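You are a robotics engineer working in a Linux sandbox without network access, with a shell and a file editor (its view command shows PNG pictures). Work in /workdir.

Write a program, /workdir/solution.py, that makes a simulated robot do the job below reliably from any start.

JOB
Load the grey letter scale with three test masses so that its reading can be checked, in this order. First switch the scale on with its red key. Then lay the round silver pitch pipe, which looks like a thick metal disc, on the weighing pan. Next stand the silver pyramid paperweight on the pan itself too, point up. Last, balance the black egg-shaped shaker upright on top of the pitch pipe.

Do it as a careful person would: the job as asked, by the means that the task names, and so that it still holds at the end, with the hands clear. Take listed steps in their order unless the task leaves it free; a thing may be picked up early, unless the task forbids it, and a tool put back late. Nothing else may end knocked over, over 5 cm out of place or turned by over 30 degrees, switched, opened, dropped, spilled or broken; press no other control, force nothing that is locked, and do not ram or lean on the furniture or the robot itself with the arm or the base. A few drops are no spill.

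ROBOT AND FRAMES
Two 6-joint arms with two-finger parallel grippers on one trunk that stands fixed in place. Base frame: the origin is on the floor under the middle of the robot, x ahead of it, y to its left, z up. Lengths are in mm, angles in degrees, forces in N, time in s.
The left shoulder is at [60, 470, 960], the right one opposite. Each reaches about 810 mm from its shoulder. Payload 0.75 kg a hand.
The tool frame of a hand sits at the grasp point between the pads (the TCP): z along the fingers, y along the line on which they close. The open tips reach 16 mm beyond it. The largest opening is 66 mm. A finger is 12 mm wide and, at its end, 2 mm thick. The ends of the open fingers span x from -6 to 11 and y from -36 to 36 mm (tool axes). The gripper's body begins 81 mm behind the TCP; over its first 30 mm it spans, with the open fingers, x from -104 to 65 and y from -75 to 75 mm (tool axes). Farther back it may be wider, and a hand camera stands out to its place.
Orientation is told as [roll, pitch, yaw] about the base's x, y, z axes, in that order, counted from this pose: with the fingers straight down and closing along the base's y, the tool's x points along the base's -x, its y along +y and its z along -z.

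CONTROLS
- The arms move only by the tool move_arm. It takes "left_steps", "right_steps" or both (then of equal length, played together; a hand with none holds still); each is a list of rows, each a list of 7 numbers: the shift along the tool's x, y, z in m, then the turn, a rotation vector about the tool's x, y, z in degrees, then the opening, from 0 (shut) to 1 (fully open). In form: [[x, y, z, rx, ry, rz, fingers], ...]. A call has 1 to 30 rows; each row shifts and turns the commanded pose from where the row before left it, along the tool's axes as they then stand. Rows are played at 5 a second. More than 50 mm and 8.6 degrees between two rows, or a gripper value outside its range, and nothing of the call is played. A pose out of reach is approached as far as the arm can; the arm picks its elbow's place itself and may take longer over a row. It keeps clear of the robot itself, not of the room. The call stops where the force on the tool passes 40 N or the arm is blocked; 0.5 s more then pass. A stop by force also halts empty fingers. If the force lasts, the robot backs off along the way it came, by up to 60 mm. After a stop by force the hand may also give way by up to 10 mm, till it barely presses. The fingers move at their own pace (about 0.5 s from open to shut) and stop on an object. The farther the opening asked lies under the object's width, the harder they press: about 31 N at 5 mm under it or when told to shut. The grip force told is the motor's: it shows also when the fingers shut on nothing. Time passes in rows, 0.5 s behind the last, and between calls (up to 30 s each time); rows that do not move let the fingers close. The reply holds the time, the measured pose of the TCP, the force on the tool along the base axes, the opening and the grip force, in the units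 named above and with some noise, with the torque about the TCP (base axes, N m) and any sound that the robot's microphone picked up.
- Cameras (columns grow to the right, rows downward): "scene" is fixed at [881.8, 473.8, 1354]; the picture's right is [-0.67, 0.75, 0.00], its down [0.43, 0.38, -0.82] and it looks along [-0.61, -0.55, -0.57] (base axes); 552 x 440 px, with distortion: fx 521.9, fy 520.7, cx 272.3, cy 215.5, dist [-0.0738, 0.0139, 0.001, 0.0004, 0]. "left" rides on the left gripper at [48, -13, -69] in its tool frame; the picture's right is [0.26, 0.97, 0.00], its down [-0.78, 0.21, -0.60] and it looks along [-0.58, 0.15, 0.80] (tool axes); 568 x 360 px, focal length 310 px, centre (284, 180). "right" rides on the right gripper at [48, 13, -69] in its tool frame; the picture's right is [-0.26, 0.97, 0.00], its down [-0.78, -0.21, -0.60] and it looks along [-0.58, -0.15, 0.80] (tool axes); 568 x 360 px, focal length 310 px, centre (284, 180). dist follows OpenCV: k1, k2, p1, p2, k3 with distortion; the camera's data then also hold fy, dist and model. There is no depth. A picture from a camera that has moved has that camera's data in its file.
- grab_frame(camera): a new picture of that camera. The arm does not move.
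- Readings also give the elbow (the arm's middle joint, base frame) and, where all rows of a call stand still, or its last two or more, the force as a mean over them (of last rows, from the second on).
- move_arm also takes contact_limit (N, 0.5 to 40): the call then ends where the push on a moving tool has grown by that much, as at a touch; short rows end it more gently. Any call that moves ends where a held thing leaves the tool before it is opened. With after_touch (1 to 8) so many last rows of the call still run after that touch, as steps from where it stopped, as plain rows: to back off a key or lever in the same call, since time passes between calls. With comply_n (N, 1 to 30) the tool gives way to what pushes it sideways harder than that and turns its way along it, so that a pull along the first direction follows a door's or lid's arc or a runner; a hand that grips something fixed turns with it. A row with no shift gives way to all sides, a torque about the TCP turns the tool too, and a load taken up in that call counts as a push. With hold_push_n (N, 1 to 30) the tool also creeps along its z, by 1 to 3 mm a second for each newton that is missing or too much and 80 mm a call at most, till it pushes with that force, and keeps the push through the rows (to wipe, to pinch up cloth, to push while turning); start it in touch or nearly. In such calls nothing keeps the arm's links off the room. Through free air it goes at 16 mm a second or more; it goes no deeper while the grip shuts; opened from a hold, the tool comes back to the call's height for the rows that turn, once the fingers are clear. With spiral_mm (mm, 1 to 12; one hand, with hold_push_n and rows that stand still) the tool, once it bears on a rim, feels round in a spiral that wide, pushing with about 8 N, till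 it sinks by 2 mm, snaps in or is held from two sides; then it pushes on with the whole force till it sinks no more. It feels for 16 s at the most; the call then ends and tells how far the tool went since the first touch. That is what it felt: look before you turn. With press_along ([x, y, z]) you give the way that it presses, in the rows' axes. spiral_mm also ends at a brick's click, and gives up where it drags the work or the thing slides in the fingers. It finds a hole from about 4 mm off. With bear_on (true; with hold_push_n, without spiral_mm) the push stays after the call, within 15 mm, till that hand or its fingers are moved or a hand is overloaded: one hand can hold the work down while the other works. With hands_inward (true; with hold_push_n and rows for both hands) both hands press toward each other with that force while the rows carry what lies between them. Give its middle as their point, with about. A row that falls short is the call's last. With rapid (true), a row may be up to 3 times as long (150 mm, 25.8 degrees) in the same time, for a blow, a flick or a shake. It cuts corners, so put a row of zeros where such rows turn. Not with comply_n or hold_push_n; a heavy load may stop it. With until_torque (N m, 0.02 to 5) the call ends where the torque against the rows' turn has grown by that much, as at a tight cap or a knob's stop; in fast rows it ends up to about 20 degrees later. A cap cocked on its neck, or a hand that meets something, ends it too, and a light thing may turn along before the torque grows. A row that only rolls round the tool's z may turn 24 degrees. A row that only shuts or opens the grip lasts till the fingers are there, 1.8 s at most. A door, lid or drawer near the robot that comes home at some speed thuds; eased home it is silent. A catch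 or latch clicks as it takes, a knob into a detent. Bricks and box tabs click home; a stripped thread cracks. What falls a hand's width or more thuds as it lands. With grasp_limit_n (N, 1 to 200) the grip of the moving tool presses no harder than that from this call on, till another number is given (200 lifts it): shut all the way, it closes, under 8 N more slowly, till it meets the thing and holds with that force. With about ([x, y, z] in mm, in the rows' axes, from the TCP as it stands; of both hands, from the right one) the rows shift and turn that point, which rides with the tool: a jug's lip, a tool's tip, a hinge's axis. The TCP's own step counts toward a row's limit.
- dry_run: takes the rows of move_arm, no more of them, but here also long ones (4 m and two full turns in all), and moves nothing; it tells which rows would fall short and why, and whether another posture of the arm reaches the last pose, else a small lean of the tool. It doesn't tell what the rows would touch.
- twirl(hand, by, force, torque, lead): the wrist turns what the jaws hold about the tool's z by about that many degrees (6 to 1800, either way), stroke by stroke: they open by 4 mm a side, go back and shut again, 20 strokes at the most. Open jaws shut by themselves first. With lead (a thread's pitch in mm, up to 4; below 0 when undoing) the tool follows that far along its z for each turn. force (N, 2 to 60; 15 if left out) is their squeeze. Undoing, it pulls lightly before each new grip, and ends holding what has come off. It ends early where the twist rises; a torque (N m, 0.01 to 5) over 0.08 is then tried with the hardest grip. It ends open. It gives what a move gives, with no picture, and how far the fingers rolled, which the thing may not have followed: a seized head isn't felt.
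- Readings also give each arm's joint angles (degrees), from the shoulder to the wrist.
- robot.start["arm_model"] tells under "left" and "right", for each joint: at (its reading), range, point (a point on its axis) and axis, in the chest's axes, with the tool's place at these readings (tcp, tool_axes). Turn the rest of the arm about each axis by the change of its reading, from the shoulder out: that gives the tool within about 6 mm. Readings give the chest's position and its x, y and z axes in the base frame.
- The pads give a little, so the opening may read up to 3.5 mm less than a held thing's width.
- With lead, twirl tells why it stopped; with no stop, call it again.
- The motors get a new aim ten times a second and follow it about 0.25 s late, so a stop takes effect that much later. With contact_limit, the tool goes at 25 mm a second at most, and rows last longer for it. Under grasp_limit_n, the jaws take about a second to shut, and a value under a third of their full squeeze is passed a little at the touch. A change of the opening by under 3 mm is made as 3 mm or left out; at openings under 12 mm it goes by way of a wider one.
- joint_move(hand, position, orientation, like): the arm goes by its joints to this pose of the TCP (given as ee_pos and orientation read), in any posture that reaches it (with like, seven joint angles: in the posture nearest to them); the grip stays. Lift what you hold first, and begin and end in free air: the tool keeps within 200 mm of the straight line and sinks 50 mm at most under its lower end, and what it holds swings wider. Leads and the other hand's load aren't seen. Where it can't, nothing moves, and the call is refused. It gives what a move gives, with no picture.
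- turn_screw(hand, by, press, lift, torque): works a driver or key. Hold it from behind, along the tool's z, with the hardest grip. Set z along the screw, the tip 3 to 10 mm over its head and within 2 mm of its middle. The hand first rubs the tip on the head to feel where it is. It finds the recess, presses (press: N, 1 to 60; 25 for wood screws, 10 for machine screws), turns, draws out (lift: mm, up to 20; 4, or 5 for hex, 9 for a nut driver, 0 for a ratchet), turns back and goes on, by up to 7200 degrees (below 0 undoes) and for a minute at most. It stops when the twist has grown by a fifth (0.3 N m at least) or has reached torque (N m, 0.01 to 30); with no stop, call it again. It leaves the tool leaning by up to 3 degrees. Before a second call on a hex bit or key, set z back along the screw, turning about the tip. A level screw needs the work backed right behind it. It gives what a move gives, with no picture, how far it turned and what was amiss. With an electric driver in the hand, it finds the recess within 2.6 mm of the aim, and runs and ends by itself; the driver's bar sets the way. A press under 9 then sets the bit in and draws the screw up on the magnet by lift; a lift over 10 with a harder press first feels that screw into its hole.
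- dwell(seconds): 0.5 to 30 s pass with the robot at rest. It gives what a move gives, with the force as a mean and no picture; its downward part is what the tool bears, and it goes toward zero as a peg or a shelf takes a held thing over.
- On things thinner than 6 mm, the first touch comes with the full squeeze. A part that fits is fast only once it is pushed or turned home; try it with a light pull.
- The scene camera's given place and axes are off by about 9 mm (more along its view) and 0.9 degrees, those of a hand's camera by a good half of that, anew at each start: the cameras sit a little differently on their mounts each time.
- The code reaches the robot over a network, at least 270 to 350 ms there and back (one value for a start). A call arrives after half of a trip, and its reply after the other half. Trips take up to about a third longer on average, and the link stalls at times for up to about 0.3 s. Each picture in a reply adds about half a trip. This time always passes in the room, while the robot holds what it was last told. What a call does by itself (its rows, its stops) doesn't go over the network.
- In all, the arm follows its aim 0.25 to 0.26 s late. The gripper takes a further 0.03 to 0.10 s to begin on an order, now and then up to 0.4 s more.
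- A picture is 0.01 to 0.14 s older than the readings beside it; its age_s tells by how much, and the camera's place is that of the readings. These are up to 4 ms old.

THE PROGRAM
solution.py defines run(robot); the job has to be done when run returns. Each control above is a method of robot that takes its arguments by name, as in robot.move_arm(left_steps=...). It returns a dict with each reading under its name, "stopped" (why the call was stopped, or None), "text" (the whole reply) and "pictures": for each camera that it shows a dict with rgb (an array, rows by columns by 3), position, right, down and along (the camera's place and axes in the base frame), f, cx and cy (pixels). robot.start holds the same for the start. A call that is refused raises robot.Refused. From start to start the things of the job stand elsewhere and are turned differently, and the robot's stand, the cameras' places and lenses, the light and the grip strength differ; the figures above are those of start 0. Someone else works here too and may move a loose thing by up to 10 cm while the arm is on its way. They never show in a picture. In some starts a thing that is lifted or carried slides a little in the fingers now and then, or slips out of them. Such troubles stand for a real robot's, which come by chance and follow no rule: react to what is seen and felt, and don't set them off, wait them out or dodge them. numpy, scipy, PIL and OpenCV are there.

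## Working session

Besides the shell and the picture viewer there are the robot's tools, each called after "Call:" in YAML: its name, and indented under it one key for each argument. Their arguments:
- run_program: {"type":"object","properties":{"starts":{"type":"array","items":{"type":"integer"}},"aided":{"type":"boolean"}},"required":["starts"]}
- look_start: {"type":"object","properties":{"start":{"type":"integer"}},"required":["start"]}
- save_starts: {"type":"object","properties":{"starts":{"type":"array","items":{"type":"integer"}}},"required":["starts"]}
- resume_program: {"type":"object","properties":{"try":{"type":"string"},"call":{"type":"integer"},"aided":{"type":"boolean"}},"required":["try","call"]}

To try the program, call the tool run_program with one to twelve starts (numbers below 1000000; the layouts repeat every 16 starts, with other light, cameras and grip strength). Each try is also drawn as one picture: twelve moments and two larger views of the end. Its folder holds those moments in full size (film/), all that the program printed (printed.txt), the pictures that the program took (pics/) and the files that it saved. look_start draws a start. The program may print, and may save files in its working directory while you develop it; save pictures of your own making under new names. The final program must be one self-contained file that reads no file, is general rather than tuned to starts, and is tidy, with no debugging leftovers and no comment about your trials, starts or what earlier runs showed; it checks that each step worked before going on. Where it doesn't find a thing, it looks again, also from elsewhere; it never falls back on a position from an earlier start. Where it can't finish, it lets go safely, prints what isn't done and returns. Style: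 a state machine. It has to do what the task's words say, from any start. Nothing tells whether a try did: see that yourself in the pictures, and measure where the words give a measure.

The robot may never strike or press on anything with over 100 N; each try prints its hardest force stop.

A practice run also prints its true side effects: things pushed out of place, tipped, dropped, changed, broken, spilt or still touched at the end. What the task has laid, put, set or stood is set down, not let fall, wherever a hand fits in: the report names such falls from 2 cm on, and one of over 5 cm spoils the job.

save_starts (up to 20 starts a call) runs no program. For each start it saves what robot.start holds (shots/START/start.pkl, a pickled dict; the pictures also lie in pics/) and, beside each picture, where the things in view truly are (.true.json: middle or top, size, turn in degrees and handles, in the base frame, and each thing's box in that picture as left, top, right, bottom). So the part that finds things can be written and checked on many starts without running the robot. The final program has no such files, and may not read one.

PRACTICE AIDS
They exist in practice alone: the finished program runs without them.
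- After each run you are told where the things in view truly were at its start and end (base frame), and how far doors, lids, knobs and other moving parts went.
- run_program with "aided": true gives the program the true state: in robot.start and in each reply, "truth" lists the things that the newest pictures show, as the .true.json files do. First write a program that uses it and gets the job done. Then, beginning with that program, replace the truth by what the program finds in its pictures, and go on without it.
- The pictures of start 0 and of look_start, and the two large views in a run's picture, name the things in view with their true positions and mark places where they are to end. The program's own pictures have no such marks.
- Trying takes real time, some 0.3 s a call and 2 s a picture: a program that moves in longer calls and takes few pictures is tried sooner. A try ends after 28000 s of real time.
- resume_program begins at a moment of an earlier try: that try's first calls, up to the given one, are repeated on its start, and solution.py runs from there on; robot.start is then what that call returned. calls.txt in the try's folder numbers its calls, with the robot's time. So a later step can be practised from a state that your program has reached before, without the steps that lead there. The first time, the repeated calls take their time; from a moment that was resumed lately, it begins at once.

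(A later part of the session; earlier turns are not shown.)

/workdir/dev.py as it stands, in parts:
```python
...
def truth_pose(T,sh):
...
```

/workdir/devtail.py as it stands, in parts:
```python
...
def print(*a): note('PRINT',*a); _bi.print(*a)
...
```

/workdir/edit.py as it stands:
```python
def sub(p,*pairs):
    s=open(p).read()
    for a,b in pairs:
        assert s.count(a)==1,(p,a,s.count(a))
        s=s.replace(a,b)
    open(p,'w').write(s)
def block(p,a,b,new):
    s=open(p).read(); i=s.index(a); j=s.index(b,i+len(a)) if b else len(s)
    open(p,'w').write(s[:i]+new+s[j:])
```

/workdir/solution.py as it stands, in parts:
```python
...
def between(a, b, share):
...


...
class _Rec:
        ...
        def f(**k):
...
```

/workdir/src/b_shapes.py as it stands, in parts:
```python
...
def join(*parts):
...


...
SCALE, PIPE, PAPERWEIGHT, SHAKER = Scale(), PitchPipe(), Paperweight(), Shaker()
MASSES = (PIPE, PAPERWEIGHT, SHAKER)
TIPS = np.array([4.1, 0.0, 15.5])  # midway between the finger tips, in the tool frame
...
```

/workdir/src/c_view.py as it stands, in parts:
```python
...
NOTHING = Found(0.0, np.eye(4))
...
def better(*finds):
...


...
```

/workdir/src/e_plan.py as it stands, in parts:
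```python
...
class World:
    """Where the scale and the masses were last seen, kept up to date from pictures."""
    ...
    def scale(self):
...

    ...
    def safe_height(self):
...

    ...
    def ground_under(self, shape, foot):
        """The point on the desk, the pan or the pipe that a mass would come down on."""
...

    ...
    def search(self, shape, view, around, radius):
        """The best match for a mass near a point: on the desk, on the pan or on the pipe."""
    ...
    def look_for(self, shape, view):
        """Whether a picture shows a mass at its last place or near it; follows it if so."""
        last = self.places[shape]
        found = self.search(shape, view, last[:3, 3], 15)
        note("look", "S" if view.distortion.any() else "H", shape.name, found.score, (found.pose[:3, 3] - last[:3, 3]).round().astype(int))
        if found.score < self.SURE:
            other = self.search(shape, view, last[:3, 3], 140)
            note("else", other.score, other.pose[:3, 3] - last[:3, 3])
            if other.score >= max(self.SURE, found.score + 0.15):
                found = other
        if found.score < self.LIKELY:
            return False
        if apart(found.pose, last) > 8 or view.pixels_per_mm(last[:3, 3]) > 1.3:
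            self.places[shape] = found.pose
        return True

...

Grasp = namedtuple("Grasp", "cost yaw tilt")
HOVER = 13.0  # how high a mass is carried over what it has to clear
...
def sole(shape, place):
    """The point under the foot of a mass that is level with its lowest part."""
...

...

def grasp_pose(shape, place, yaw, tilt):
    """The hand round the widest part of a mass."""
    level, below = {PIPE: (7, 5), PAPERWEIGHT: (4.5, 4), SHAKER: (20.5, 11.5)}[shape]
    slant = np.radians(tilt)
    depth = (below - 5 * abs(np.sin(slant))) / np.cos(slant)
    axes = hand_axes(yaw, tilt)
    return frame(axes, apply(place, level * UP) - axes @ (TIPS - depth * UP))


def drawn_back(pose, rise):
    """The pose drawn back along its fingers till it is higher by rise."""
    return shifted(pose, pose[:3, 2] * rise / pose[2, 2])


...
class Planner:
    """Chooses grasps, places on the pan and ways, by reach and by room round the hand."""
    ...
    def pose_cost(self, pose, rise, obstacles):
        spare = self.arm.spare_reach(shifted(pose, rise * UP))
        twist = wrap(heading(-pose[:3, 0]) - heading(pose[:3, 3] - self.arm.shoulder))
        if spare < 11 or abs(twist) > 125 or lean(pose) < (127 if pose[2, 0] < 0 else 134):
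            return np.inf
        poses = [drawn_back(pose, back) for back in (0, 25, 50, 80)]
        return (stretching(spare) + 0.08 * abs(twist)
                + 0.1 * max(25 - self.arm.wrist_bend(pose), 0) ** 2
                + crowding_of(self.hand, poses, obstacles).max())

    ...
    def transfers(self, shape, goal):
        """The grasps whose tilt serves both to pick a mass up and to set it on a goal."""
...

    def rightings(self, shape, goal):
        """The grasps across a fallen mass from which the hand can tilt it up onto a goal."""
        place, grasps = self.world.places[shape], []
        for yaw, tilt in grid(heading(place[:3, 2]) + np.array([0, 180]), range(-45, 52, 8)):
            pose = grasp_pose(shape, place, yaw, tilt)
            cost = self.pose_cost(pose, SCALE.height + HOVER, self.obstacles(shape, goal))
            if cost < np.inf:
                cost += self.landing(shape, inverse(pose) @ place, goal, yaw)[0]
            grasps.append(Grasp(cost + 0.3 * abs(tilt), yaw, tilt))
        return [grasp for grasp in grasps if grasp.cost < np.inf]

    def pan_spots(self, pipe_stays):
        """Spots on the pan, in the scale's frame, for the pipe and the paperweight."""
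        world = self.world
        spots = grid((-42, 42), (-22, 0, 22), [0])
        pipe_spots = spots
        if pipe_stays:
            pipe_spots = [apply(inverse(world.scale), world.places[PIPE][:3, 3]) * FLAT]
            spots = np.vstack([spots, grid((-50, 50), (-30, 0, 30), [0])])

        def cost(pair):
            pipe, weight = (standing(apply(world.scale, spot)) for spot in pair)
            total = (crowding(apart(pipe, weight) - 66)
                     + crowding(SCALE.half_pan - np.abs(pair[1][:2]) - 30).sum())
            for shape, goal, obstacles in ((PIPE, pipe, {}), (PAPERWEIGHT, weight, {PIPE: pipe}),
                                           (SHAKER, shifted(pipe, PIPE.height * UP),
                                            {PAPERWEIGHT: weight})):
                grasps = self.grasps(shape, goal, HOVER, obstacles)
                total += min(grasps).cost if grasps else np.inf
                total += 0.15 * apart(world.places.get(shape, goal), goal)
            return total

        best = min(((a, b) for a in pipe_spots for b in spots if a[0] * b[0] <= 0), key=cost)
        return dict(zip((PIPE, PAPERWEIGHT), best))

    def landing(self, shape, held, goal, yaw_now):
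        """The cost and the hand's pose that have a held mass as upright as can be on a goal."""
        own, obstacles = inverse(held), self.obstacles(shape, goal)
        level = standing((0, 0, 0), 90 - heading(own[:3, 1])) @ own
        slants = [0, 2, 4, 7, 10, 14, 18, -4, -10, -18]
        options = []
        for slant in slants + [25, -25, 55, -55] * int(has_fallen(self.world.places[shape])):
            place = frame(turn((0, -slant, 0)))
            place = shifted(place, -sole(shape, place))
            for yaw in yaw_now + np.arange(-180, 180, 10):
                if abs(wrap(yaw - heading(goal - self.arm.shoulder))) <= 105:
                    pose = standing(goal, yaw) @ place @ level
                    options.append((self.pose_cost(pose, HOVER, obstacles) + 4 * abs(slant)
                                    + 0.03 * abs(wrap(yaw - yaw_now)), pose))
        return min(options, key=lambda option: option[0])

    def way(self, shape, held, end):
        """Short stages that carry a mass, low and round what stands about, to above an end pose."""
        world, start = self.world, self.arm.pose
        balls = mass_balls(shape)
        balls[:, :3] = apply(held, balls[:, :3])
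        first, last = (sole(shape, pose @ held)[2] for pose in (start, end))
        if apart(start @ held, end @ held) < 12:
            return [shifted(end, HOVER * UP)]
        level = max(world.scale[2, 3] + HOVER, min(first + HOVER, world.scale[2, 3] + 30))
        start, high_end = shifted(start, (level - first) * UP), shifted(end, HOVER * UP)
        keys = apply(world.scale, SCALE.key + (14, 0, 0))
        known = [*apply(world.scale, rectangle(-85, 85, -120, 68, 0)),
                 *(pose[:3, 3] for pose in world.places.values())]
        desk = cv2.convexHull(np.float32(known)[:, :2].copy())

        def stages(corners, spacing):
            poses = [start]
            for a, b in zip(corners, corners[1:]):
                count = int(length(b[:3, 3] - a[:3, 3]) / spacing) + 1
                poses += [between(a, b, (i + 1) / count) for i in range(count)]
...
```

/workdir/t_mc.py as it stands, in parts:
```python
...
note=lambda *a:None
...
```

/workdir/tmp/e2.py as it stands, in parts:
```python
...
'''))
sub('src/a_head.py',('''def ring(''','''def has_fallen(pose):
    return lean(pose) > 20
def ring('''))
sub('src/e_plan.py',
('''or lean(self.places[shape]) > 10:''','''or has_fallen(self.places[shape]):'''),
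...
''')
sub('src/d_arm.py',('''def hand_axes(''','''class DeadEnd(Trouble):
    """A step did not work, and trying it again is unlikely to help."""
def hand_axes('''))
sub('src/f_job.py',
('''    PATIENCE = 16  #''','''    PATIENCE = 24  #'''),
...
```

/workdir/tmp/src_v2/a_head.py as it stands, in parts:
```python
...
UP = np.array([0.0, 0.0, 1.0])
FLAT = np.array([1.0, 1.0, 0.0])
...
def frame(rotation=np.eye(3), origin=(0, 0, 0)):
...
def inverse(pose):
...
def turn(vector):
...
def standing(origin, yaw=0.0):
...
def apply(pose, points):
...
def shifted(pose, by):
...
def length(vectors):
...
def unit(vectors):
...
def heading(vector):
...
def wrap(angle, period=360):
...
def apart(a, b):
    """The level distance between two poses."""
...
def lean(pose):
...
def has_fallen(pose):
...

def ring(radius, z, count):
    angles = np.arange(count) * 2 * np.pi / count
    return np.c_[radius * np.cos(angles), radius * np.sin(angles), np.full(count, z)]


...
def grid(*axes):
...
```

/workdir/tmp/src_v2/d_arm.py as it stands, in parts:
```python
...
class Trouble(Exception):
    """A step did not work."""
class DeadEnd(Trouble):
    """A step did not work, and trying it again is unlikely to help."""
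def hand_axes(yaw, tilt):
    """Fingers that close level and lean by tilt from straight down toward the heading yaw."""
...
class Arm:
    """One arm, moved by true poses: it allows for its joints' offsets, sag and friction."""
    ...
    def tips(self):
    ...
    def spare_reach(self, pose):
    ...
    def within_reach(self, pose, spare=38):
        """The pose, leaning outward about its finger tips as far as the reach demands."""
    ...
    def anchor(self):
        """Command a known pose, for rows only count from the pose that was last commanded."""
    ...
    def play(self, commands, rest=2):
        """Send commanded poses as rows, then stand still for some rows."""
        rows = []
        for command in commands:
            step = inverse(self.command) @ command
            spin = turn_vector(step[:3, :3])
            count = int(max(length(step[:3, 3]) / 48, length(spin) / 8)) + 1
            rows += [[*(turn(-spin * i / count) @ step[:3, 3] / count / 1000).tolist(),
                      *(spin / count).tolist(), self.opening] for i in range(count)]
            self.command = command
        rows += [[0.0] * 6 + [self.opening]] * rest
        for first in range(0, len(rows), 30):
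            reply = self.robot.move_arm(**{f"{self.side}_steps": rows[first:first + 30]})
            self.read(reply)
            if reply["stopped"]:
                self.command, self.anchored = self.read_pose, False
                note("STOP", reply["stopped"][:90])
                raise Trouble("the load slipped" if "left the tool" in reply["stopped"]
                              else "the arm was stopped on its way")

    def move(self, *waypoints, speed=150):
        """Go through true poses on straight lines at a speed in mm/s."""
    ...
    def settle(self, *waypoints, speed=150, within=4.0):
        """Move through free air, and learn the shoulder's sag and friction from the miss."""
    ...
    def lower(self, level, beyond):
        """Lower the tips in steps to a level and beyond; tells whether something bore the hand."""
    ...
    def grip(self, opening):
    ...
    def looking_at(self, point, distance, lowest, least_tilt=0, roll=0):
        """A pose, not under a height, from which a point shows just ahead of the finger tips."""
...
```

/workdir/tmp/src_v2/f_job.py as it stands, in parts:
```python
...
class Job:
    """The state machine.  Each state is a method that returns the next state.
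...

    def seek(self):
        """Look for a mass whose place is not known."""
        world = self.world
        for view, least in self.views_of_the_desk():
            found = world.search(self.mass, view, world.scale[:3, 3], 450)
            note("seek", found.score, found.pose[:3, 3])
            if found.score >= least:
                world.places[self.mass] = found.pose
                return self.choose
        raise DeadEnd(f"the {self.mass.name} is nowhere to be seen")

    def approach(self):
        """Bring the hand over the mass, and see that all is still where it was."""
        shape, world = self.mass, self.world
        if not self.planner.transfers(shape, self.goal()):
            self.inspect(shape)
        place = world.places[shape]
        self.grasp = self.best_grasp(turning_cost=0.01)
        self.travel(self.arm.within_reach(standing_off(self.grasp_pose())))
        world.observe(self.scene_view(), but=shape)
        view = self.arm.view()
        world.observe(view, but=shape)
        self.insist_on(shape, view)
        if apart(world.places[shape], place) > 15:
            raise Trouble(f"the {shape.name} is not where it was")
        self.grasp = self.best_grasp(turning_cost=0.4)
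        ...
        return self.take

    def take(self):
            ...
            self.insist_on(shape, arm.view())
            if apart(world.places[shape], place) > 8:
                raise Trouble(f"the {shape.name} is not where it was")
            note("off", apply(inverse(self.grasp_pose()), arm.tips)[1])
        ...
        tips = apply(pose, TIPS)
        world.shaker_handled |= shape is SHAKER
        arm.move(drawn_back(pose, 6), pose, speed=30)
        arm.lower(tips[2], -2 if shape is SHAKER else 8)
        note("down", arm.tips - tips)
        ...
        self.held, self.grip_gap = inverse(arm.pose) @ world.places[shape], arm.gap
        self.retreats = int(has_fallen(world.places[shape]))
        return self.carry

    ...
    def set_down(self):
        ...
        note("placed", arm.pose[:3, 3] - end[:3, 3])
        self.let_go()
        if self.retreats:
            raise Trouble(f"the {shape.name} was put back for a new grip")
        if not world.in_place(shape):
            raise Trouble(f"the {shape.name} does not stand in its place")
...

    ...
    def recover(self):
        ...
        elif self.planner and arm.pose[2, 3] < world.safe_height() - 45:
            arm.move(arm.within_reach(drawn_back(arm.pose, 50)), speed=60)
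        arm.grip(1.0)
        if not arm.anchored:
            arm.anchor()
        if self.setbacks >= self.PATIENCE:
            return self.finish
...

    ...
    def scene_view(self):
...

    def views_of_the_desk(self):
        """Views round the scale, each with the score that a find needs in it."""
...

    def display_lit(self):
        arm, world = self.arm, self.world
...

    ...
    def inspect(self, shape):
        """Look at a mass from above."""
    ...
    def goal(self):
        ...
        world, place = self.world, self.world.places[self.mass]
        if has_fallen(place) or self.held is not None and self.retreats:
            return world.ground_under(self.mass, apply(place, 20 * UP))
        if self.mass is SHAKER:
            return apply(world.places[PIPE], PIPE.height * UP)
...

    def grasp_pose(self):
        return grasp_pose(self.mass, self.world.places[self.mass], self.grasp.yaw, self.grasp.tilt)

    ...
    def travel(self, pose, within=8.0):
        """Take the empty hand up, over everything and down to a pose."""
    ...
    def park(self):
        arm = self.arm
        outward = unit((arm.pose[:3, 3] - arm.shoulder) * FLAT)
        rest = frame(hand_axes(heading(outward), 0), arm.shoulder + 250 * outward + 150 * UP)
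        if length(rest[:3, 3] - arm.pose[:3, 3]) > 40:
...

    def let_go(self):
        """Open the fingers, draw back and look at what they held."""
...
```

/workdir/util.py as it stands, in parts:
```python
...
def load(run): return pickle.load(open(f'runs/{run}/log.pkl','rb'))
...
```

```bash
cd /workdir && cat > tmp/k.py <<'EOF'
from edit import *
E='src/e_plan.py'
sub(E,('Grasp = namedtuple("Grasp", "cost yaw tilt")','Grasp = namedtuple("Grasp", "cost yaw tilt roll", defaults=[0])'))
block(E,'def grasp_pose(','def drawn_back(','''def grasp_pose(shape, place, yaw, tilt, roll=0):
    """The hand round the waist of a mass; roll turns it about the mass's axis."""
    slant = 0 if has_fallen(place) else np.radians(tilt)
    depth = (shape.bite - 5 * abs(np.sin(slant))) / np.cos(slant)
    axes = turn(roll * place[:3, 2]) @ hand_axes(yaw, tilt)
    return frame(axes, apply(place, shape.waist * UP) - axes @ (TIPS - depth * UP))


''')
sub(E,('''        if spare < 11 or abs(twist) > 125 or lean(pose) < (127 if pose[2, 0] < 0 else 134):
''','''        heel = apply(pose, (-104, 0, -81))[2] - self.world.desk
        if spare < 11 or abs(twist) > 125 or lean(pose) < 127 or heel < 8:
'''))
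block(E,'    def rightings(','    def pan_spots(','''    def rightings(self, shape, goal):
        """The grasps across a fallen mass from which the hand can tilt it up onto a goal."""
        place, grasps = self.world.places[shape], []
        obstacles = self.obstacles(shape, place[:3, 3])
        yaws = heading(place[:3, 2]) + np.array([0, 180])
        for yaw, tilt, roll in grid(yaws, range(-45, 52, 6), (0, -24, 24)):
            pose = grasp_pose(shape, place, yaw, tilt, roll)
            cost = self.pose_cost(pose, SCALE.height + HOVER, obstacles)
            if cost < np.inf:
                cost += self.landing(shape, inverse(pose) @ place, goal, yaw)[0]
            grasps.append(Grasp(cost + 0.3 * abs(tilt) + abs(roll), yaw, tilt, roll))
        return [grasp for grasp in grasps if grasp.cost < np.inf]

''')
block(E,'    def landing(','    def way(','''    def landing(self, shape, held, goal, yaw_now):
        """The cost and the hand's pose that have a held mass as upright as can be on a goal.

        A fallen mass that cannot be righted at one go is laid on the desk so that it can be next.
        """
        own, obstacles = inverse(held), self.obstacles(shape, goal)
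        level = standing((0, 0, 0), 90 - heading(own[:3, 1])) @ own
        outward, last = heading(goal - self.arm.shoulder), self.world.places[shape]
        slants = [0, 2, 4, 7, 10, 14, 18, -4, -10, -18]
        if has_fallen(last):
            steep = [25, 35, 42, 48] + [lean(last)] * bool(goal[2] == self.world.desk)
            slants += steep + [-slant for slant in steep]
        options = [(np.inf, None)]
        for slant in slants:
            place = frame(turn((0, -slant, 0)))
            place = shifted(place, -sole(shape, place))
            for change in range(-170, 171, 10):
                twist = wrap(yaw_now - outward) + change
                if abs(twist) <= 105 and lean(place @ level) >= 127:
                    pose = standing(goal, outward + twist) @ place @ level
                    pointing = abs(wrap(twist + 180 * (slant > 0)))
                    cost = (self.pose_cost(pose, HOVER, obstacles) + 0.03 * abs(change)
                            + 4 * abs(slant) + 2 * abs(pointing - 110) * (abs(slant) > 50))
                    options.append((cost, pose))
        return min(options, key=lambda option: option[0])

''')
sub(E,('''        if apart(start @ held, end @ held) < 12:
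''','''        if apart(start @ held, end @ held) < 12 and length(start[:3, 0] - end[:3, 0]) < 0.4:
'''),
('''        level = max(world.scale[2, 3] + HOVER, min(first + HOVER, world.scale[2, 3] + 30))
''','''        level = max(world.scale[2, 3] + HOVER, min(first + HOVER, world.scale[2, 3] + 30))
        if shape is SHAKER and apart(start @ held, end @ held) < 30:  # it has room to turn
            level = max(first, last) + HOVER
'''))
J='src/f_job.py'
sub(J,('''        world.shaker_handled |= shape is SHAKER
''','''        world.unsteady.add(shape)
'''),
('arm.lower(tips[2], -2 if shape is SHAKER else 8)','arm.lower(tips[2], -2 if shape is SHAKER or has_fallen(world.places[shape]) else 8)'),
('''        self.retreats = int(has_fallen(world.places[shape]))
''',''),
('''        shape, world = self.mass, self.world
        if not self.planner.transfers(shape, self.goal()):
            self.inspect(shape)
        place = world.places[shape]
''','''        shape, world = self.mass, self.world
        self.retreats = 0
        direct = bool(self.planner.transfers(shape, self.goal()))
        if not direct:
            self.inspect(shape)
        place = world.places[shape]
        self.retreats = int(has_fallen(place) and (shape is SHAKER or not direct))
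'''),
('''        if apart(world.places[shape], place) > 15:
''','''        if has_moved(world.places[shape], place, 15):
'''),
('''            if apart(world.places[shape], place) > 8:
''','''            if has_moved(world.places[shape], place, 8):
'''),
('''        self.let_go()
        if self.retreats:
''','''        if shape is not SHAKER and not self.retreats and not has_fallen(arm.pose @ self.held):
            world.unsteady.discard(shape)
        self.let_go()
        if self.retreats:
'''),
('''        if has_fallen(place) or self.held is not None and self.retreats:
            return world.ground_under(self.mass, apply(place, 20 * UP))
''','''        if self.retreats:
            return world.ground_under(self.mass, apply(place, self.mass.waist * UP))
'''),
('self.grasp.yaw, self.grasp.tilt)','*self.grasp[1:])'),
('''        outward = unit((arm.pose[:3, 3] - arm.shoulder) * FLAT)
        rest''','''        outward = unit((arm.home_pose[:3, 3] - arm.shoulder) * FLAT)
        rest'''),
('''        if not arm.anchored:
            arm.anchor()
''','''        if not arm.anchored:
            arm.anchor()
'''))
block(J,'    def seek(self):','    def approach(','''    def seek(self):
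        """Look all round for a mass; a doubtful match counts only close to the scale's keys."""
        world, best = self.world, NOTHING
        front = world.scale @ frame(origin=(0, -60, 0))
        for view in self.views_of_the_desk(front):
            found = world.search(self.mass, view, front[:3, 3], 400)
            if found.score >= World.SURE or apart(found.pose, front) < 260:
                best = better(best, found)
            note("seek", found.score, found.pose[:3, 3])
            if best.score >= World.SURE:
                break
        if best.score < World.LIKELY:
            raise DeadEnd(f"the {self.mass.name} is nowhere to be seen")
        world.places[self.mass] = best.pose
        if best.score < World.SURE:
            self.setbacks += 3
            self.inspect(self.mass)
        return self.choose

''')
block(J,'    def views_of_the_desk(','    def display_lit(','''    def views_of_the_desk(self, middle):
        """A view by the scene camera, then views by the hand round a place."""
        self.park()
        yield self.scene_view()
        for point in apply(middle, np.r_[[(0, 0, 0)], ring(210, 0, 8)]):
            if length((point - self.arm.shoulder) * FLAT) < 820 and point[0] > 180:
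                self.travel(self.arm.looking_at(point, 300, self.world.safe_height() + 60, -20))
                yield self.arm.view()

''')
sub('src/a_head.py',('''def ring(radius''','''def has_moved(a, b, distance):
    return apart(a, b) > distance or a[:3, 2] @ b[:3, 2] < 0.95


def ring(radius'''))
sub(E,('if apart(found.pose, last) > 8 or view','if has_moved(found.pose, last, 8) or view'))
EOF
python3 - < tmp/k.py && ./build.sh && cat t_mc.py && cat > t_mc2.py <<'EOF'
from dev import *
import dev; dev.note=lambda *a:None
rng=np.random.default_rng(1)
class R: pass
for s in range(16):
    r=R(); r.start=pickle.load(open(f'shots/{s}/start.pkl','rb')); T={t['name']:t for t in json.load(open(f'shots/{s}/pics/000_scene.true.json'))['things']}
    S=truth_pose(T,SCALE); arms=[Arm(r,x) for x in('left','right')]; disp=apply(S,SCALE.display.mean(0)); arm=min(arms,key=lambda a:length(disp-a.shoulder))
    W=World(S,arm.shoulder)
    for m in MASSES: W.places[m]=truth_pose(T,m)
    P=Planner(arm,W); spots=P.pan_spots(False); out=[]
    for sh,xy,ln,hd in ((PIPE,(104,-35),54,0),(PAPERWEIGHT,(-108,30),38,180),(PAPERWEIGHT,(-138,50),111,180+rng.uniform(-30,0)),(PAPERWEIGHT,(-138,50),111,180+rng.uniform(0,30))):
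        p=turn(hd*UP)@turn((0,ln,0)); p=frame(p); p=shifted(p,np.r_[xy,-33]-apply(p,sh.waist*UP)*FLAT-apply(p,np.r_[sh.bottom,sh.top]).min(0)*UP); W.places[sh]=S@p
        goal=apply(S,spots[sh]); t0=time.time(); g=P.transfers(sh,goal); tag=''
        if not g: goal=W.ground_under(sh,apply(W.places[sh],sh.waist*UP)); g=P.transfers(sh,goal); tag='RELAY '
        if g:
            g=min(g); pose=grasp_pose(sh,W.places[sh],*g[1:]); held=inverse(pose)@W.places[sh]; c,e=P.landing(sh,held,goal,g.yaw)
            o=heading(W.places[sh][:3,3]-arm.shoulder)
            out.append(tag+'R%d h%d c%d y%d t%d r%d sp%d>sl%d'%(length((W.places[sh][:3,3]-arm.shoulder)*FLAT),wrap(heading(W.places[sh][:3,2])-o),g.cost,wrap(g.yaw-o),g.tilt,g.roll,arm.spare_reach(shifted(pose,46*UP)),lean(e@held)))
        else: out.append('NONE')
        if sh is PIPE: W.places[PIPE]=standing(goal)
    print(s,' | '.join(out),'%.1fs'%(time.time()-t0))
EOF
OMP_NUM_THREADS=1 python3 t_mc2.py
```

```text
name trouble 1216
name trouble 1215
unused set()
long [] lines 1625
exec(open('dev.py').read())
note=lambda *a:None
class R: pass
rng=np.random.default_rng(int(sys.argv[1])); t0=time.time(); n=bad=0
while time.time()-t0<float(sys.argv[2]):
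    s=rng.integers(16); r=R(); r.start=pickle.load(open(f'shots/{s}/start.pkl','rb')); T={t['name']:t for t in json.load(open(f'shots/{s}/pics/000_scene.true.json'))['things']}
    S=truth_pose(T,SCALE); a=Arm(r,'left' if S[1,3]>-100 else 'right'); w=World(S,a.shoulder); w.places.update({sh:truth_pose(T,sh) for sh in MASSES}); P=Planner(a,w)
    m=MASSES[rng.integers(3)]; p=shifted(w.places[m],standing((0,0,0),rng.uniform(0,360))[:3,0]*rng.uniform(50,100))
    if min(distance_from(k,q,p[None,:3,3]+5*UP)[0] for k,q in w.without(m).items())<40: continue
    w.places[m]=p; n+=1; o=''
    for sh in MASSES[:MASSES.index(m)+1]:
        if sh is not SHAKER: sp=P.pan_spots(sh is PAPERWEIGHT)
        goal=apply(w.scale,sp[sh]) if sh is not SHAKER else apply(w.places[PIPE],16*UP)
        if sh is not m: w.places[sh]=standing(goal); continue
        try:
            g=min(P.transfers(sh,goal)); gp=grasp_pose(sh,w.places[sh],g.yaw,g.tilt); held=inverse(gp)@w.places[sh]
            a.joints=a.solve(gp,a.home); end=P.set_down_pose(sh,held,goal); way=P.way(sh,held,end)
        except Exception as e: o=repr(e)[:40]; break
        def room(poses,ob,balls): return min([(distance_from(k,p,apply(q,balls[:,:3]))-balls[:,3]).min() for k,p in ob.items() for q in poses]+[99])
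        b=mass_balls(sh); b[:,:3]=apply(held,b[:,:3]); b=np.vstack([b,P.hand])
        fine=[between(x,y,k) for x,y in zip([gp]+way,way) for k in (.25,.5,.75,1)]
        rm=(room([drawn_back(gp,k) for k in range(0,90,10)]+[standing_off(gp)],w.without(sh),P.hand),room(fine,w.without(sh,SCALE),b),room([drawn_back(end,k) for k in range(0,90,10)],w.without(sh,SCALE,PIPE if sh is SHAKER else None),P.hand))
        spare=min(map(a.spare_reach,fine)); bend=min(map(a.wrist_bend,fine+[end])); h=max((q@held)[2,3] for q in way)-w.desk
        if min(rm)<4 or spare<20 or bend<8 or h>70: o='t%d room %d %d %d spare %d bend %d h %d'%(g.tilt,*rm,spare,bend,h)
    if o: bad+=1; print(s,m.name,apply(inverse(S),p[:3,3])[:2].astype(int),'R%d'%length((p[:3,3]-a.shoulder)*FLAT),o,flush=True)
print(n,bad)
0 R615 h-86 c48 y-86 t-3 r24 sp40>sl0 | NONE | NONE | NONE 0.0s
1 R539 h-82 c16 y-82 t-3 r0 sp48>sl0 | R614 h77 c73 y77 t3 r-24 sp33>sl0 | RELAY R638 h49 c594 y49 t39 r0 sp34>sl110 | R642 h103 c114 y-76 t45 r-24 sp58>sl14 0.2s
2 R550 h-78 c17 y-78 t-3 r0 sp37>sl0 | R609 h81 c65 y81 t-3 r-24 sp28>sl0 | RELAY R633 h58 c612 y58 t39 r-24 sp66>sl111 | R635 h91 c125 y91 t-45 r-24 sp32>sl18 0.3s
3 R277 h167 c9 y-12 t9 r0 sp333>sl0 | R474 h0 c5 y0 t-15 r0 sp58>sl0 | R503 h-2 c217 y-2 t-15 r0 sp27>sl48 | R504 h15 c205 y15 t-21 r-24 sp33>sl42 0.2s
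4 R356 h149 c11 y-30 t9 r0 sp257>sl0 | R523 h-13 c9 y-13 t-3 r0 sp53>sl0 | R547 h-23 c260 y-23 t-15 r24 sp24>sl48 | RELAY R547 h-9 c481 y-9 t3 r0 sp48>sl110 0.6s
5 R528 h-83 c16 y-83 t-3 r0 sp57>sl0 | R606 h76 c70 y76 t3 r-24 sp39>sl0 | R632 h67 c360 y-112 t15 r-24 sp17>sl48 | R634 h90 c122 y-89 t45 r-24 sp31>sl14 0.3s
6 R651 h-85 c145 y-85 t15 r24 sp26>sl17 | NONE | NONE | NONE 0.0s
7 R325 h141 c11 y-38 t9 r0 sp282>sl0 | R478 h-16 c7 y-16 t-15 r0 sp57>sl0 | R501 h-34 c143 y-34 t-33 r24 sp35>sl25 | R501 h0 c205 y0 t-15 r0 sp30>sl48 0.2s
8 R565 h-81 c46 y-81 t-3 r24 sp87>sl0 | R634 h79 c335 y79 t9 r-24 sp25>sl0 | RELAY R658 h51 c747 y51 t45 r0 sp22>sl111 | R661 h89 c462 y89 t-21 r-24 sp18>sl42 0.1s
9 R536 h-78 c16 y-78 t-3 r0 sp50>sl0 | R600 h80 c54 y80 t-3 r-24 sp37>sl0 | RELAY R623 h54 c580 y54 t39 r0 sp40>sl110 | R625 h85 c151 y85 t-39 r-24 sp31>sl25 0.3s
10 R594 h-88 c47 y-88 t-3 r24 sp61>sl0 | R685 h74 c605 y74 t33 r-24 sp14>sl18 | NONE | NONE 0.0s
11 R321 h139 c12 y-40 t15 r0 sp303>sl0 | R469 h-17 c7 y-17 t-15 r0 sp67>sl0 | R491 h-30 c178 y-30 t-27 r24 sp53>sl35 | R491 h14 c200 y14 t-15 r0 sp42>sl47 0.3s
12 R311 h140 c12 y-39 t9 r0 sp291>sl0 | R463 h-16 c6 y-16 t-15 r0 sp70>sl0 | R485 h-14 c182 y-14 t-27 r24 sp30>sl35 | R485 h8 c200 y8 t-15 r0 sp44>sl48 0.3s
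13 R634 h-83 c92 y-83 t3 r24 sp30>sl10 | NONE | NONE | NONE 0.0s
14 R559 h-83 c28 y-83 t-3 r0 sp28>sl0 | R638 h76 c164 y76 t15 r-24 sp31>sl4 | RELAY R662 h49 c644 y49 t45 r-24 sp53>sl110 | R666 h104 c125 y104 t-45 r-24 sp34>sl18 0.2s
15 R365 h140 c12 y-39 t9 r0 sp245>sl0 | R513 h-18 c7 y-18 t-9 r0 sp43>sl0 | R535 h-30 c213 y-30 t-21 r24 sp29>sl42 | R534 h-12 c332 y-12 t-15 r24 sp18>sl48 0.2s
```

```bash
cd /workdir && cat > tmp/k.py <<'EOF'
from edit import *
sub('src/e_plan.py',('''        for yaw, tilt, roll in grid(yaws, range(-45, 52, 6), (0, -24, 24)):
            pose = grasp_pose(shape, place, yaw, tilt, roll)
            cost = self.pose_cost(pose, SCALE.height + HOVER, obstacles)
            if cost < np.inf:
                cost += self.landing(shape, inverse(pose) @ place, goal, yaw)[0]
            grasps.append(Grasp(cost + 0.3 * abs(tilt) + abs(roll), yaw, tilt, roll))
''','''        for yaw, tilt, roll in grid(yaws, range(-51, 70, 6), range(-48, 49, 12)):
            pose = grasp_pose(shape, place, yaw, tilt, roll)
            lowest = apply(pose, TIPS + grid([0], (-36, 36), [0]))[:, 2].min()
            cost = self.pose_cost(pose, SCALE.height + HOVER, obstacles)
            if cost < np.inf and lowest > self.world.desk + 2:
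                cost += self.landing(shape, inverse(pose) @ place, goal, yaw)[0]
                grasps.append(Grasp(cost + 0.3 * abs(tilt) + abs(roll), yaw, tilt, roll))
'''))
EOF
python3 - < tmp/k.py; OMP_NUM_THREADS=1 python3 t_mc2.py
```

```text
0 R615 h-86 c48 y-86 t-3 r24 sp40>sl0 | R700 h76 c268 y76 t33 r-36 sp31>sl18 | NONE | NONE 0.1s
1 R539 h-82 c16 y-82 t-3 r0 sp48>sl0 | R614 h77 c73 y77 t3 r-24 sp33>sl0 | R638 h49 c442 y49 t-15 r-36 sp12>sl47 | R642 h103 c114 y-76 t45 r-24 sp58>sl14 0.6s
2 R550 h-78 c17 y-78 t-3 r0 sp37>sl0 | R609 h81 c65 y81 t-3 r-24 sp28>sl0 | R633 h58 c238 y-121 t21 r-36 sp29>sl42 | R635 h91 c125 y91 t-45 r-24 sp32>sl18 0.5s
3 R277 h167 c9 y-12 t9 r0 sp333>sl0 | R474 h0 c5 y0 t-15 r0 sp58>sl0 | R503 h-2 c217 y-2 t-15 r0 sp27>sl48 | R504 h15 c205 y15 t-21 r-24 sp33>sl42 0.6s
4 R356 h149 c11 y-30 t9 r0 sp257>sl0 | R523 h-13 c9 y-13 t-3 r0 sp53>sl0 | R547 h-23 c238 y-23 t-15 r36 sp43>sl48 | R547 h-9 c455 y-9 t-15 r36 sp12>sl48 0.4s
5 R528 h-83 c16 y-83 t-3 r0 sp57>sl0 | R606 h76 c63 y76 t15 r-12 sp30>sl0 | R632 h67 c197 y67 t-27 r-36 sp32>sl35 | R634 h90 c122 y-89 t45 r-24 sp31>sl14 0.5s
6 R651 h-85 c59 y-85 t-3 r36 sp35>sl0 | NONE | NONE | NONE 0.1s
7 R325 h141 c11 y-38 t9 r0 sp282>sl0 | R478 h-16 c7 y-16 t-15 r0 sp57>sl0 | R501 h-34 c143 y-34 t-33 r24 sp35>sl25 | R501 h0 c205 y0 t-15 r0 sp30>sl48 0.5s
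8 R565 h-81 c29 y-81 t-3 r12 sp56>sl0 | R634 h79 c335 y79 t9 r-24 sp25>sl0 | RELAY R658 h51 c645 y51 t39 r-12 sp33>sl110 | R661 h89 c462 y89 t-21 r-24 sp18>sl42 0.3s
9 R536 h-78 c16 y-78 t-3 r0 sp50>sl0 | R600 h80 c50 y80 t9 r-12 sp29>sl0 | R623 h54 c242 y54 t-15 r-36 sp37>sl48 | R625 h85 c151 y85 t-39 r-24 sp31>sl25 0.5s
10 R594 h-88 c40 y-88 t-3 r12 sp28>sl0 | R685 h74 c207 y74 t21 r-36 sp26>sl10 | NONE | NONE 0.1s
11 R321 h139 c12 y-40 t15 r0 sp303>sl0 | R469 h-17 c7 y-17 t-15 r0 sp67>sl0 | R491 h-30 c152 y-30 t-33 r36 sp55>sl25 | R491 h14 c192 y14 t-21 r-12 sp34>sl42 0.6s
12 R311 h140 c12 y-39 t9 r0 sp291>sl0 | R463 h-16 c6 y-16 t-15 r0 sp70>sl0 | R485 h-14 c182 y-14 t-27 r24 sp30>sl35 | R485 h8 c194 y8 t-21 r-12 sp31>sl42 0.7s
13 R634 h-83 c57 y-83 t-3 r36 sp51>sl0 | R709 h78 c364 y78 t33 r-36 sp20>sl25 | NONE | NONE 0.1s
14 R559 h-83 c28 y-83 t-3 r0 sp28>sl0 | R638 h76 c142 y76 t9 r-36 sp45>sl0 | RELAY R662 h49 c640 y49 t39 r-12 sp29>sl111 | R666 h104 c125 y104 t-45 r-24 sp34>sl18 0.4s
15 R365 h140 c12 y-39 t9 r0 sp245>sl0 | R513 h-18 c7 y-18 t-9 r0 sp43>sl0 | R535 h-30 c193 y-30 t-27 r36 sp32>sl35 | R534 h-12 c244 y-12 t-15 r36 sp30>sl48 0.4s
```

```bash
cd /workdir && cat > tmp/k.py <<'EOF'
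from edit import *
sub('src/d_arm.py',('''                raise Trouble("the load slipped" if "left the tool" in reply["stopped"]
                              else "the arm was stopped on its way")
''','''                if "left the tool" in reply["stopped"]:
                    raise Trouble("the load slipped")
                raise DeadEnd("the arm was stopped on its way")
'''))
sub('src/f_job.py',('''            arm.move(arm.within_reach(drawn_back(arm.pose, 50)), speed=60)
''','''            if self.grasp and not arm.anchored:
                self.blocked.append((self.mass, self.grasp.yaw))
            arm.move(arm.within_reach(drawn_back(arm.pose, 50)), speed=60)
'''))
EOF
python3 - < tmp/k.py; cat > hack5.py <<'EOF'

import random as _rnd
_TODO=[PIPE,PAPERWEIGHT]
_NM={PIPE:'pitch pipe',PAPERWEIGHT:'pyramid paperweight',SHAKER:'tall hand shaker'}
_carry=Job.carry
def carry(self):
    arm,world=self.arm,self.world
    if self.mass not in _TODO:
        t=_TRUTH[_NM[self.mass]]; note('TRUE',t['tilt'],t['centre'],'retreats',self.retreats); return _carry(self)
    _rnd.seed(int(world.scale[0,3]*1000)+len(_TODO)); d=_rnd.uniform(3,24)
    end=self.planner.landing(self.mass,self.held,self.goal(),arm.yaw)[1]
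    way=self.planner.way(self.mass,self.held,end); arm.settle(way[0],speed=60); done=[]
    for a,b in zip(way,way[1:]):
        for s in np.linspace(0,1,30):
            p=between(a,b,s); f=apply(inverse(world.scale),(p@self.held)[:3,3])
            if length(np.maximum(np.abs(f[:2])-SCALE.half_pan,0))<d: break
        else: done.append(b); continue
        break
    arm.settle(*done,p,speed=60); _TODO.remove(self.mass); arm.grip(1.0); arm.grip(0.0); note('DROPPED',self.mass.name,d)
    raise Trouble('injected')
Job.carry=carry
Job.switch_on=lambda self:(setattr(self,'switched_on',True),self.choose)[1]
Job.display_lit=lambda self:True
EOF
./build.sh && cat hack5.py >> solution.py && python3 -c "import solution"
```

```text
name trouble 1218
name trouble 1217
unused set()
long [] lines 1629
```

Call:
run_program:
  starts: [1,4,7,9]
  aided: true

```text
start 1: the program ran to its end; ended at 362 s after 206 calls; force stops 0; side effects: none; picture: runs/023_start1/film.png
truly, at the start (base frame, mm): letter scale power key middle [391.0, 128.0, 824.0], slid to -0.0 (shut 0.0, open 3.0); pitch pipe middle [375.0, -19.0, 808.0], turned 35.0 degrees; letter scale weighing pan top [482.0, 86.0, 833.0], turned -135.0 degrees; pyramid paperweight middle [666.0, 148.0, 836.0], turned -142.0 degrees; tall hand shaker middle [432.0, 300.0, 834.0], turned -85.0 degrees; letter scale tare key middle [371.0, 108.0, 824.0], slid to -0.0 (shut 0.0, open 3.0); letter scale pan middle [482.0, 86.0, 831.0], slid to -0.0 (shut -1.0, open 6.0); letter scale middle [465.0, 103.0, 811.0], turned -135.0 degrees; internet router pairing key middle [611.0, -57.0, 834.0], slid to -0.0 (shut 0.0, open 3.0); letter scale cord middle [586.0, -166.0, 816.0]; internet router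 power switch middle [635.0, -81.0, 837.0], turned to 24.0 degrees (shut 0.0, open 24.0); internet router right aerial middle [676.0, -144.0, 882.0], turned to 0.0 degrees (shut 0.0, open 80.0); letter scale plug middle [666.0, -268.0, 930.0], turned -135.0 degrees; internet router middle [691.0, -38.0, 816.0], turned -135.0 degrees; paper shredder start key middle [185.0, -253.0, 682.0], slid to -0.0 (shut 0.0, open 3.0); paper shredder feed lid middle [336.0, -320.0, 686.0], turned to -0.0 degrees (shut 0.0, open 95.0)
truly, at the end (base frame, mm): letter scale power key middle [391.0, 128.0, 824.0], slid to -0.0 (shut 0.0, open 3.0); pitch pipe middle [436.0, 72.0, 840.0], turned 109.0 degrees; letter scale weighing pan top [482.0, 86.0, 832.0], turned -135.0 degrees; pyramid paperweight middle [511.0, 120.0, 868.0], turned 169.0 degrees; tall hand shaker middle [435.0, 73.0, 882.0], turned -84.0 degrees; work room light switch middle [532.0, -417.0, 1160.0], turned to 24.0 degrees (shut 0.0, open 24.0); letter scale tare key middle [371.0, 108.0, 824.0], slid to -0.0 (shut 0.0, open 3.0); paper shredder plug middle [425.0, -508.0, 860.0], turned -135.0 degrees; letter scale middle [465.0, 103.0, 811.0], turned -135.0 degrees; paper shredder start key middle [185.0, -253.0, 682.0], slid to -0.0 (shut 0.0, open 3.0); paper shredder power switch middle [135.0, -303.0, 685.0], turned to -0.0 degrees (shut 0.0, open 24.0); letter scale pan middle [482.0, 86.0, 830.0], slid to 0.8 (shut -1.0, open 6.0)
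truly, parts that move: letter scale power key slides from 0 (shut) to 3 (open) mm: -0 at the start, -0 to -0 on the way, -0 at the end; letter scale tare key slides from 0 (shut) to 3 (open) mm: -0 at the start, -0 to -0 on the way, -0 at the end; letter scale pan slides from -1 (shut) to 6 (open) mm: -0 at the start, -0 to 1.9 on the way, 0.8 at the end; internet router pairing key slides from 0 (shut) to 3 (open) mm: -0 at the start, -0 to -0 on the way, -0 at the end; internet router power switch turns from 0 (shut) to 24 (open) degrees: 24 at the start, 24 to 24 on the way, 24 at the end; internet router right aerial turns from 0 (shut) to 80 (open) degrees: 0 at the start, 0 to 0 on the way, 0 at the end; paper shredder start key slides from 0 (shut) to 3 (open) mm: -0 at the start, -0 to -0 on the way, -0 at the end; paper shredder feed lid turns from 0 (shut) to 95 (open) degrees: -0 at the start, -0 to -0 on the way, -0 at the end
Setback: injected
Setback: injected
Setback: the paperweight was put back for a new grip
Setback: the shaker is not to be seen where it was
The scale is on and loaded.

start 4: the program ran to its end; ended at 604 s after 176 calls; force stops 0; side effects: pitch pipe tipped; pitch pipe was let fall 2 cm into its place; picture: runs/023_start4/film.png
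truly, at the start (base frame, mm): letter scale power key middle [442.0, -247.0, 818.0], slid to -0.0 (shut 0.0, open 3.0); pitch pipe middle [357.0, -167.0, 802.0], turned 0.0 degrees; letter scale weighing pan top [472.0, -343.0, 827.0], turned 177.0 degrees; pyramid paperweight middle [619.0, -416.0, 830.0], turned -97.0 degrees; tall hand shaker middle [617.0, -289.0, 828.0], turned 44.0 degrees; letter scale tare key middle [414.0, -245.0, 818.0], slid to -0.0 (shut 0.0, open 3.0); internet router pairing key middle [451.0, -535.0, 828.0], slid to -0.0 (shut 0.0, open 3.0); letter scale cord middle [354.0, -588.0, 810.0]; letter scale pan middle [472.0, -343.0, 825.0], slid to -0.0 (shut -1.0, open 6.0); internet router power switch middle [450.0, -568.0, 831.0], turned to 24.0 degrees (shut 0.0, open 24.0); internet router right aerial middle [431.0, -641.0, 876.0], turned to 0.0 degrees (shut 0.0, open 80.0); letter scale plug middle [332.0, -717.0, 924.0], turned 177.0 degrees; letter scale middle [473.0, -318.0, 805.0], turned 177.0 degrees; internet router middle [519.0, -581.0, 810.0], turned 177.0 degrees; internet router left aerial middle [600.0, -650.0, 876.0], turned to 0.0 degrees (shut 0.0, open 80.0)
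truly, at the end (base frame, mm): letter scale power key middle [442.0, -247.0, 818.0], slid to -0.0 (shut 0.0, open 3.0); pitch pipe middle [349.0, -269.0, 824.0], turned -54.0 degrees; letter scale weighing pan top [472.0, -343.0, 827.0], turned 177.0 degrees; pyramid paperweight middle [619.0, -416.0, 830.0], turned -97.0 degrees; tall hand shaker middle [617.0, -289.0, 828.0], turned 44.0 degrees; letter scale plug middle [332.0, -717.0, 924.0], turned 177.0 degrees; internet router pairing key middle [451.0, -535.0, 828.0], slid to -0.0 (shut 0.0, open 3.0); internet router right aerial middle [431.0, -641.0, 876.0], turned to 0.0 degrees (shut 0.0, open 80.0); letter scale cord middle [354.0, -588.0, 810.0]; internet router power switch middle [450.0, -568.0, 831.0], turned to 24.0 degrees (shut 0.0, open 24.0); letter scale pan middle [472.0, -343.0, 825.0], slid to -0.0 (shut -1.0, open 6.0); letter scale tare key middle [414.0, -245.0, 818.0], slid to -0.0 (shut 0.0, open 3.0); letter scale middle [473.0, -318.0, 805.0], turned 177.0 degrees; internet router middle [519.0, -581.0, 810.0], turned 177.0 degrees; internet router left aerial middle [600.0, -650.0, 876.0], turned to 0.0 degrees (shut 0.0, open 80.0)
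truly, parts that move: letter scale power key slides from 0 (shut) to 3 (open) mm: -0 at the start, -0 to -0 on the way, -0 at the end; letter scale tare key slides from 0 (shut) to 3 (open) mm: -0 at the start, -0 to -0 on the way, -0 at the end; internet router pairing key slides from 0 (shut) to 3 (open) mm: -0 at the start, -0 to -0 on the way, -0 at the end; letter scale pan slides from -1 (shut) to 6 (open) mm: -0 at the start, -0 to -0 on the way, -0 at the end; internet router power switch turns from 0 (shut) to 24 (open) degrees: 24 at the start, 24 to 24 on the way, 24 at the end; internet router right aerial turns from 0 (shut) to 80 (open) degrees: 0 at the start, 0 to 0 on the way, 0 at the end; internet router left aerial turns from 0 (shut) to 80 (open) degrees: 0 at the start, 0 to 0 on the way, 0 at the end; counter right top drawer slides from 0 (shut) to 360 (open) mm: 0 at the start, 0 to 0 on the way, 0 at the end
Setback: injected
Setback: the pitch pipe is not to be seen where it was
Setback: the pitch pipe is not to be seen where it was
Setback: the pitch pipe is not to be seen where it was
Setback: the pitch pipe is not to be seen where it was
Setback: the pitch pipe is not to be seen where it was
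Setback: the pitch pipe is not to be seen where it was
Setback: the pitch pipe is not to be seen where it was
Not done: the pitch pipe is not on the pan; the paperweight is not on the pan; the shaker is not on the pitch pipe; the last look has not confirmed the load

start 7: the program ran to its end; ended at 298 s after 171 calls; force stops 0; side effects: none; picture: runs/023_start7/film.png
truly, at the start (base frame, mm): letter scale power key middle [383.0, -213.0, 822.0], slid to -0.0 (shut 0.0, open 3.0); pitch pipe middle [278.0, -223.0, 806.0], turned -19.0 degrees; letter scale weighing pan top [416.0, -308.0, 831.0], turned 179.0 degrees; pyramid paperweight middle [558.0, -408.0, 834.0], turned -56.0 degrees; tall hand shaker middle [549.0, -138.0, 832.0], turned 89.0 degrees; letter scale pan middle [416.0, -308.0, 829.0], slid to -0.0 (shut -1.0, open 6.0); internet router pairing key middle [401.0, -500.0, 832.0], slid to -0.0 (shut 0.0, open 3.0); internet router power switch middle [400.0, -533.0, 835.0], turned to 24.0 degrees (shut 0.0, open 24.0); internet router right aerial middle [383.0, -607.0, 880.0], turned to 0.0 degrees (shut 0.0, open 80.0); letter scale middle [416.0, -283.0, 809.0], turned 179.0 degrees; letter scale tare key middle [355.0, -212.0, 822.0], slid to -0.0 (shut 0.0, open 3.0); letter scale cord middle [305.0, -557.0, 815.0]; internet router middle [470.0, -545.0, 814.0], turned 179.0 degrees; letter scale plug middle [286.0, -685.0, 928.0], turned 179.0 degrees; internet router left aerial middle [553.0, -611.0, 880.0], turned to 0.0 degrees (shut 0.0, open 80.0); internet router cord middle [557.0, -660.0, 820.0]
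truly, at the end (base frame, mm): letter scale power key middle [383.0, -212.0, 822.0], slid to -0.0 (shut 0.0, open 3.0); pitch pipe middle [374.0, -284.0, 839.0], turned -55.0 degrees; letter scale weighing pan top [416.0, -308.0, 831.0], turned 179.0 degrees; pyramid paperweight middle [462.0, -329.0, 867.0], turned -30.0 degrees; tall hand shaker middle [376.0, -283.0, 881.0], turned 90.0 degrees; internet router pairing key middle [401.0, -500.0, 832.0], slid to -0.0 (shut 0.0, open 3.0); letter scale pan middle [416.0, -308.0, 829.0], slid to 0.8 (shut -1.0, open 6.0); internet router power switch middle [400.0, -533.0, 835.0], turned to 24.0 degrees (shut 0.0, open 24.0); internet router right aerial middle [383.0, -607.0, 880.0], turned to 0.0 degrees (shut 0.0, open 80.0); letter scale plug middle [286.0, -685.0, 928.0], turned 179.0 degrees; letter scale cord middle [305.0, -556.0, 815.0]; letter scale middle [416.0, -283.0, 809.0], turned 179.0 degrees; letter scale tare key middle [355.0, -212.0, 822.0], slid to -0.0 (shut 0.0, open 3.0); internet router middle [470.0, -545.0, 814.0], turned 179.0 degrees; internet router left aerial middle [553.0, -611.0, 880.0], turned to 0.0 degrees (shut 0.0, open 80.0); book middle [332.0, -543.0, 1507.0], turned 178.0 degrees
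truly, parts that move: letter scale power key slides from 0 (shut) to 3 (open) mm: -0 at the start, -0 to -0 on the way, -0 at the end; letter scale pan slides from -1 (shut) to 6 (open) mm: -0 at the start, -0 to 3.4 on the way, 0.8 at the end; internet router pairing key slides from 0 (shut) to 3 (open) mm: -0 at the start, -0 to -0 on the way, -0 at the end; internet router power switch turns from 0 (shut) to 24 (open) degrees: 24 at the start, 24 to 24 on the way, 24 at the end; internet router right aerial turns from 0 (shut) to 80 (open) degrees: 0 at the start, 0 to 0 on the way, 0 at the end; letter scale tare key slides from 0 (shut) to 3 (open) mm: -0 at the start, -0 to -0 on the way, -0 at the end; internet router left aerial turns from 0 (shut) to 80 (open) degrees: 0 at the start, 0 to 0 on the way, 0 at the end; counter right top drawer slides from 0 (shut) to 360 (open) mm: 0 at the start, 0 to 0 on the way, 0 at the end
Setback: injected
Setback: injected
The scale is on and loaded.

start 9: the program ran to its end; ended at 885 s after 254 calls; force stops 0; side effects: crystal award tipped; crystal award was dropped, not set down; pyramid paperweight was let fall 6 cm into its place; picture: runs/023_start9/film.png
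truly, at the start (base frame, mm): letter scale power key middle [392.0, 140.0, 824.0], slid to -0.0 (shut 0.0, open 3.0); pitch pipe middle [326.0, 46.0, 808.0], turned 58.0 degrees; letter scale weighing pan top [487.0, 105.0, 833.0], turned -130.0 degrees; pyramid paperweight middle [522.0, 252.0, 836.0], turned 26.0 degrees; tall hand shaker middle [439.0, 323.0, 834.0], turned -88.0 degrees; letter scale tare key middle [374.0, 118.0, 824.0], slid to -0.0 (shut 0.0, open 3.0); letter scale pan middle [487.0, 105.0, 831.0], slid to -0.0 (shut -1.0, open 6.0); certificate middle [612.0, 340.0, 801.0], its own corners [[581.0, 464.0, 800.0], [484.0, 352.0, 801.0], [644.0, 215.0, 801.0], [740.0, 328.0, 801.0]], 100% lying open; letter scale middle [468.0, 121.0, 811.0], turned -130.0 degrees; internet router pairing key middle [627.0, -26.0, 834.0], slid to -0.0 (shut 0.0, open 3.0); outgoing letter middle [697.0, 503.0, 803.0], turned 142.0 degrees; letter scale cord middle [612.0, -136.0, 817.0]; internet router power switch middle [653.0, -47.0, 837.0], turned to 24.0 degrees (shut 0.0, open 24.0); paper shredder start key middle [220.0, -258.0, 682.0], slid to -0.0 (shut 0.0, open 3.0)
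truly, at the end (base frame, mm): letter scale power key middle [392.0, 140.0, 824.0], slid to -0.0 (shut 0.0, open 3.0); pitch pipe middle [444.0, 86.0, 841.0], turned 27.0 degrees; letter scale weighing pan top [487.0, 105.0, 833.0], turned -130.0 degrees; pyramid paperweight middle [557.0, 265.0, 816.0], turned -61.0 degrees; tall hand shaker middle [439.0, 323.0, 834.0], turned -88.0 degrees; letter scale tare key middle [374.0, 118.0, 824.0], slid to -0.0 (shut 0.0, open 3.0); paper shredder power switch middle [175.0, -311.0, 685.0], turned to -0.0 degrees (shut 0.0, open 24.0); paper shredder start key middle [220.0, -258.0, 682.0], slid to -0.0 (shut 0.0, open 3.0); letter scale middle [468.0, 122.0, 811.0], turned -130.0 degrees
truly, parts that move: letter scale power key slides from 0 (shut) to 3 (open) mm: -0 at the start, -0 to -0 on the way, -0 at the end; letter scale tare key slides from 0 (shut) to 3 (open) mm: -0 at the start, -0 to -0 on the way, -0 at the end; letter scale pan slides from -1 (shut) to 6 (open) mm: -0 at the start, -0 to 2.6 on the way, 0.2 at the end; internet router pairing key slides from 0 (shut) to 3 (open) mm: -0 at the start, -0 to -0 on the way, -0 at the end; internet router power switch turns from 0 (shut) to 24 (open) degrees: 24 at the start, 24 to 24 on the way, 24 at the end; paper shredder start key slides from 0 (shut) to 3 (open) mm: -0 at the start, -0 to -0 on the way, -0 at the end; paper shredder power switch turns from 0 (shut) to 24 (open) degrees: -0 at the start, -0 to -0 on the way, -0 at the end; internet router right aerial turns from 0 (shut) to 80 (open) degrees: 0 at the start, 0 to 0 on the way, 0 at the end
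Setback: injected
Setback: the load slipped
Setback: the pitch pipe is not where it was
Setback: injected
Setback: the paperweight is not to be seen where it was
Setback: the paperweight is not to be seen where it was
Setback: the paperweight is not to be seen where it was
Setback: the paperweight is not to be seen where it was
Setback: the paperweight is not to be seen where it was
Setback: the paperweight is not to be seen where it was
Setback: the paperweight is not to be seen where it was
Setback: the paperweight is not to be seen where it was
Not done: the paperweight is not on the pan; the shaker is not on the pitch pipe; the last look has not confirmed the load
```

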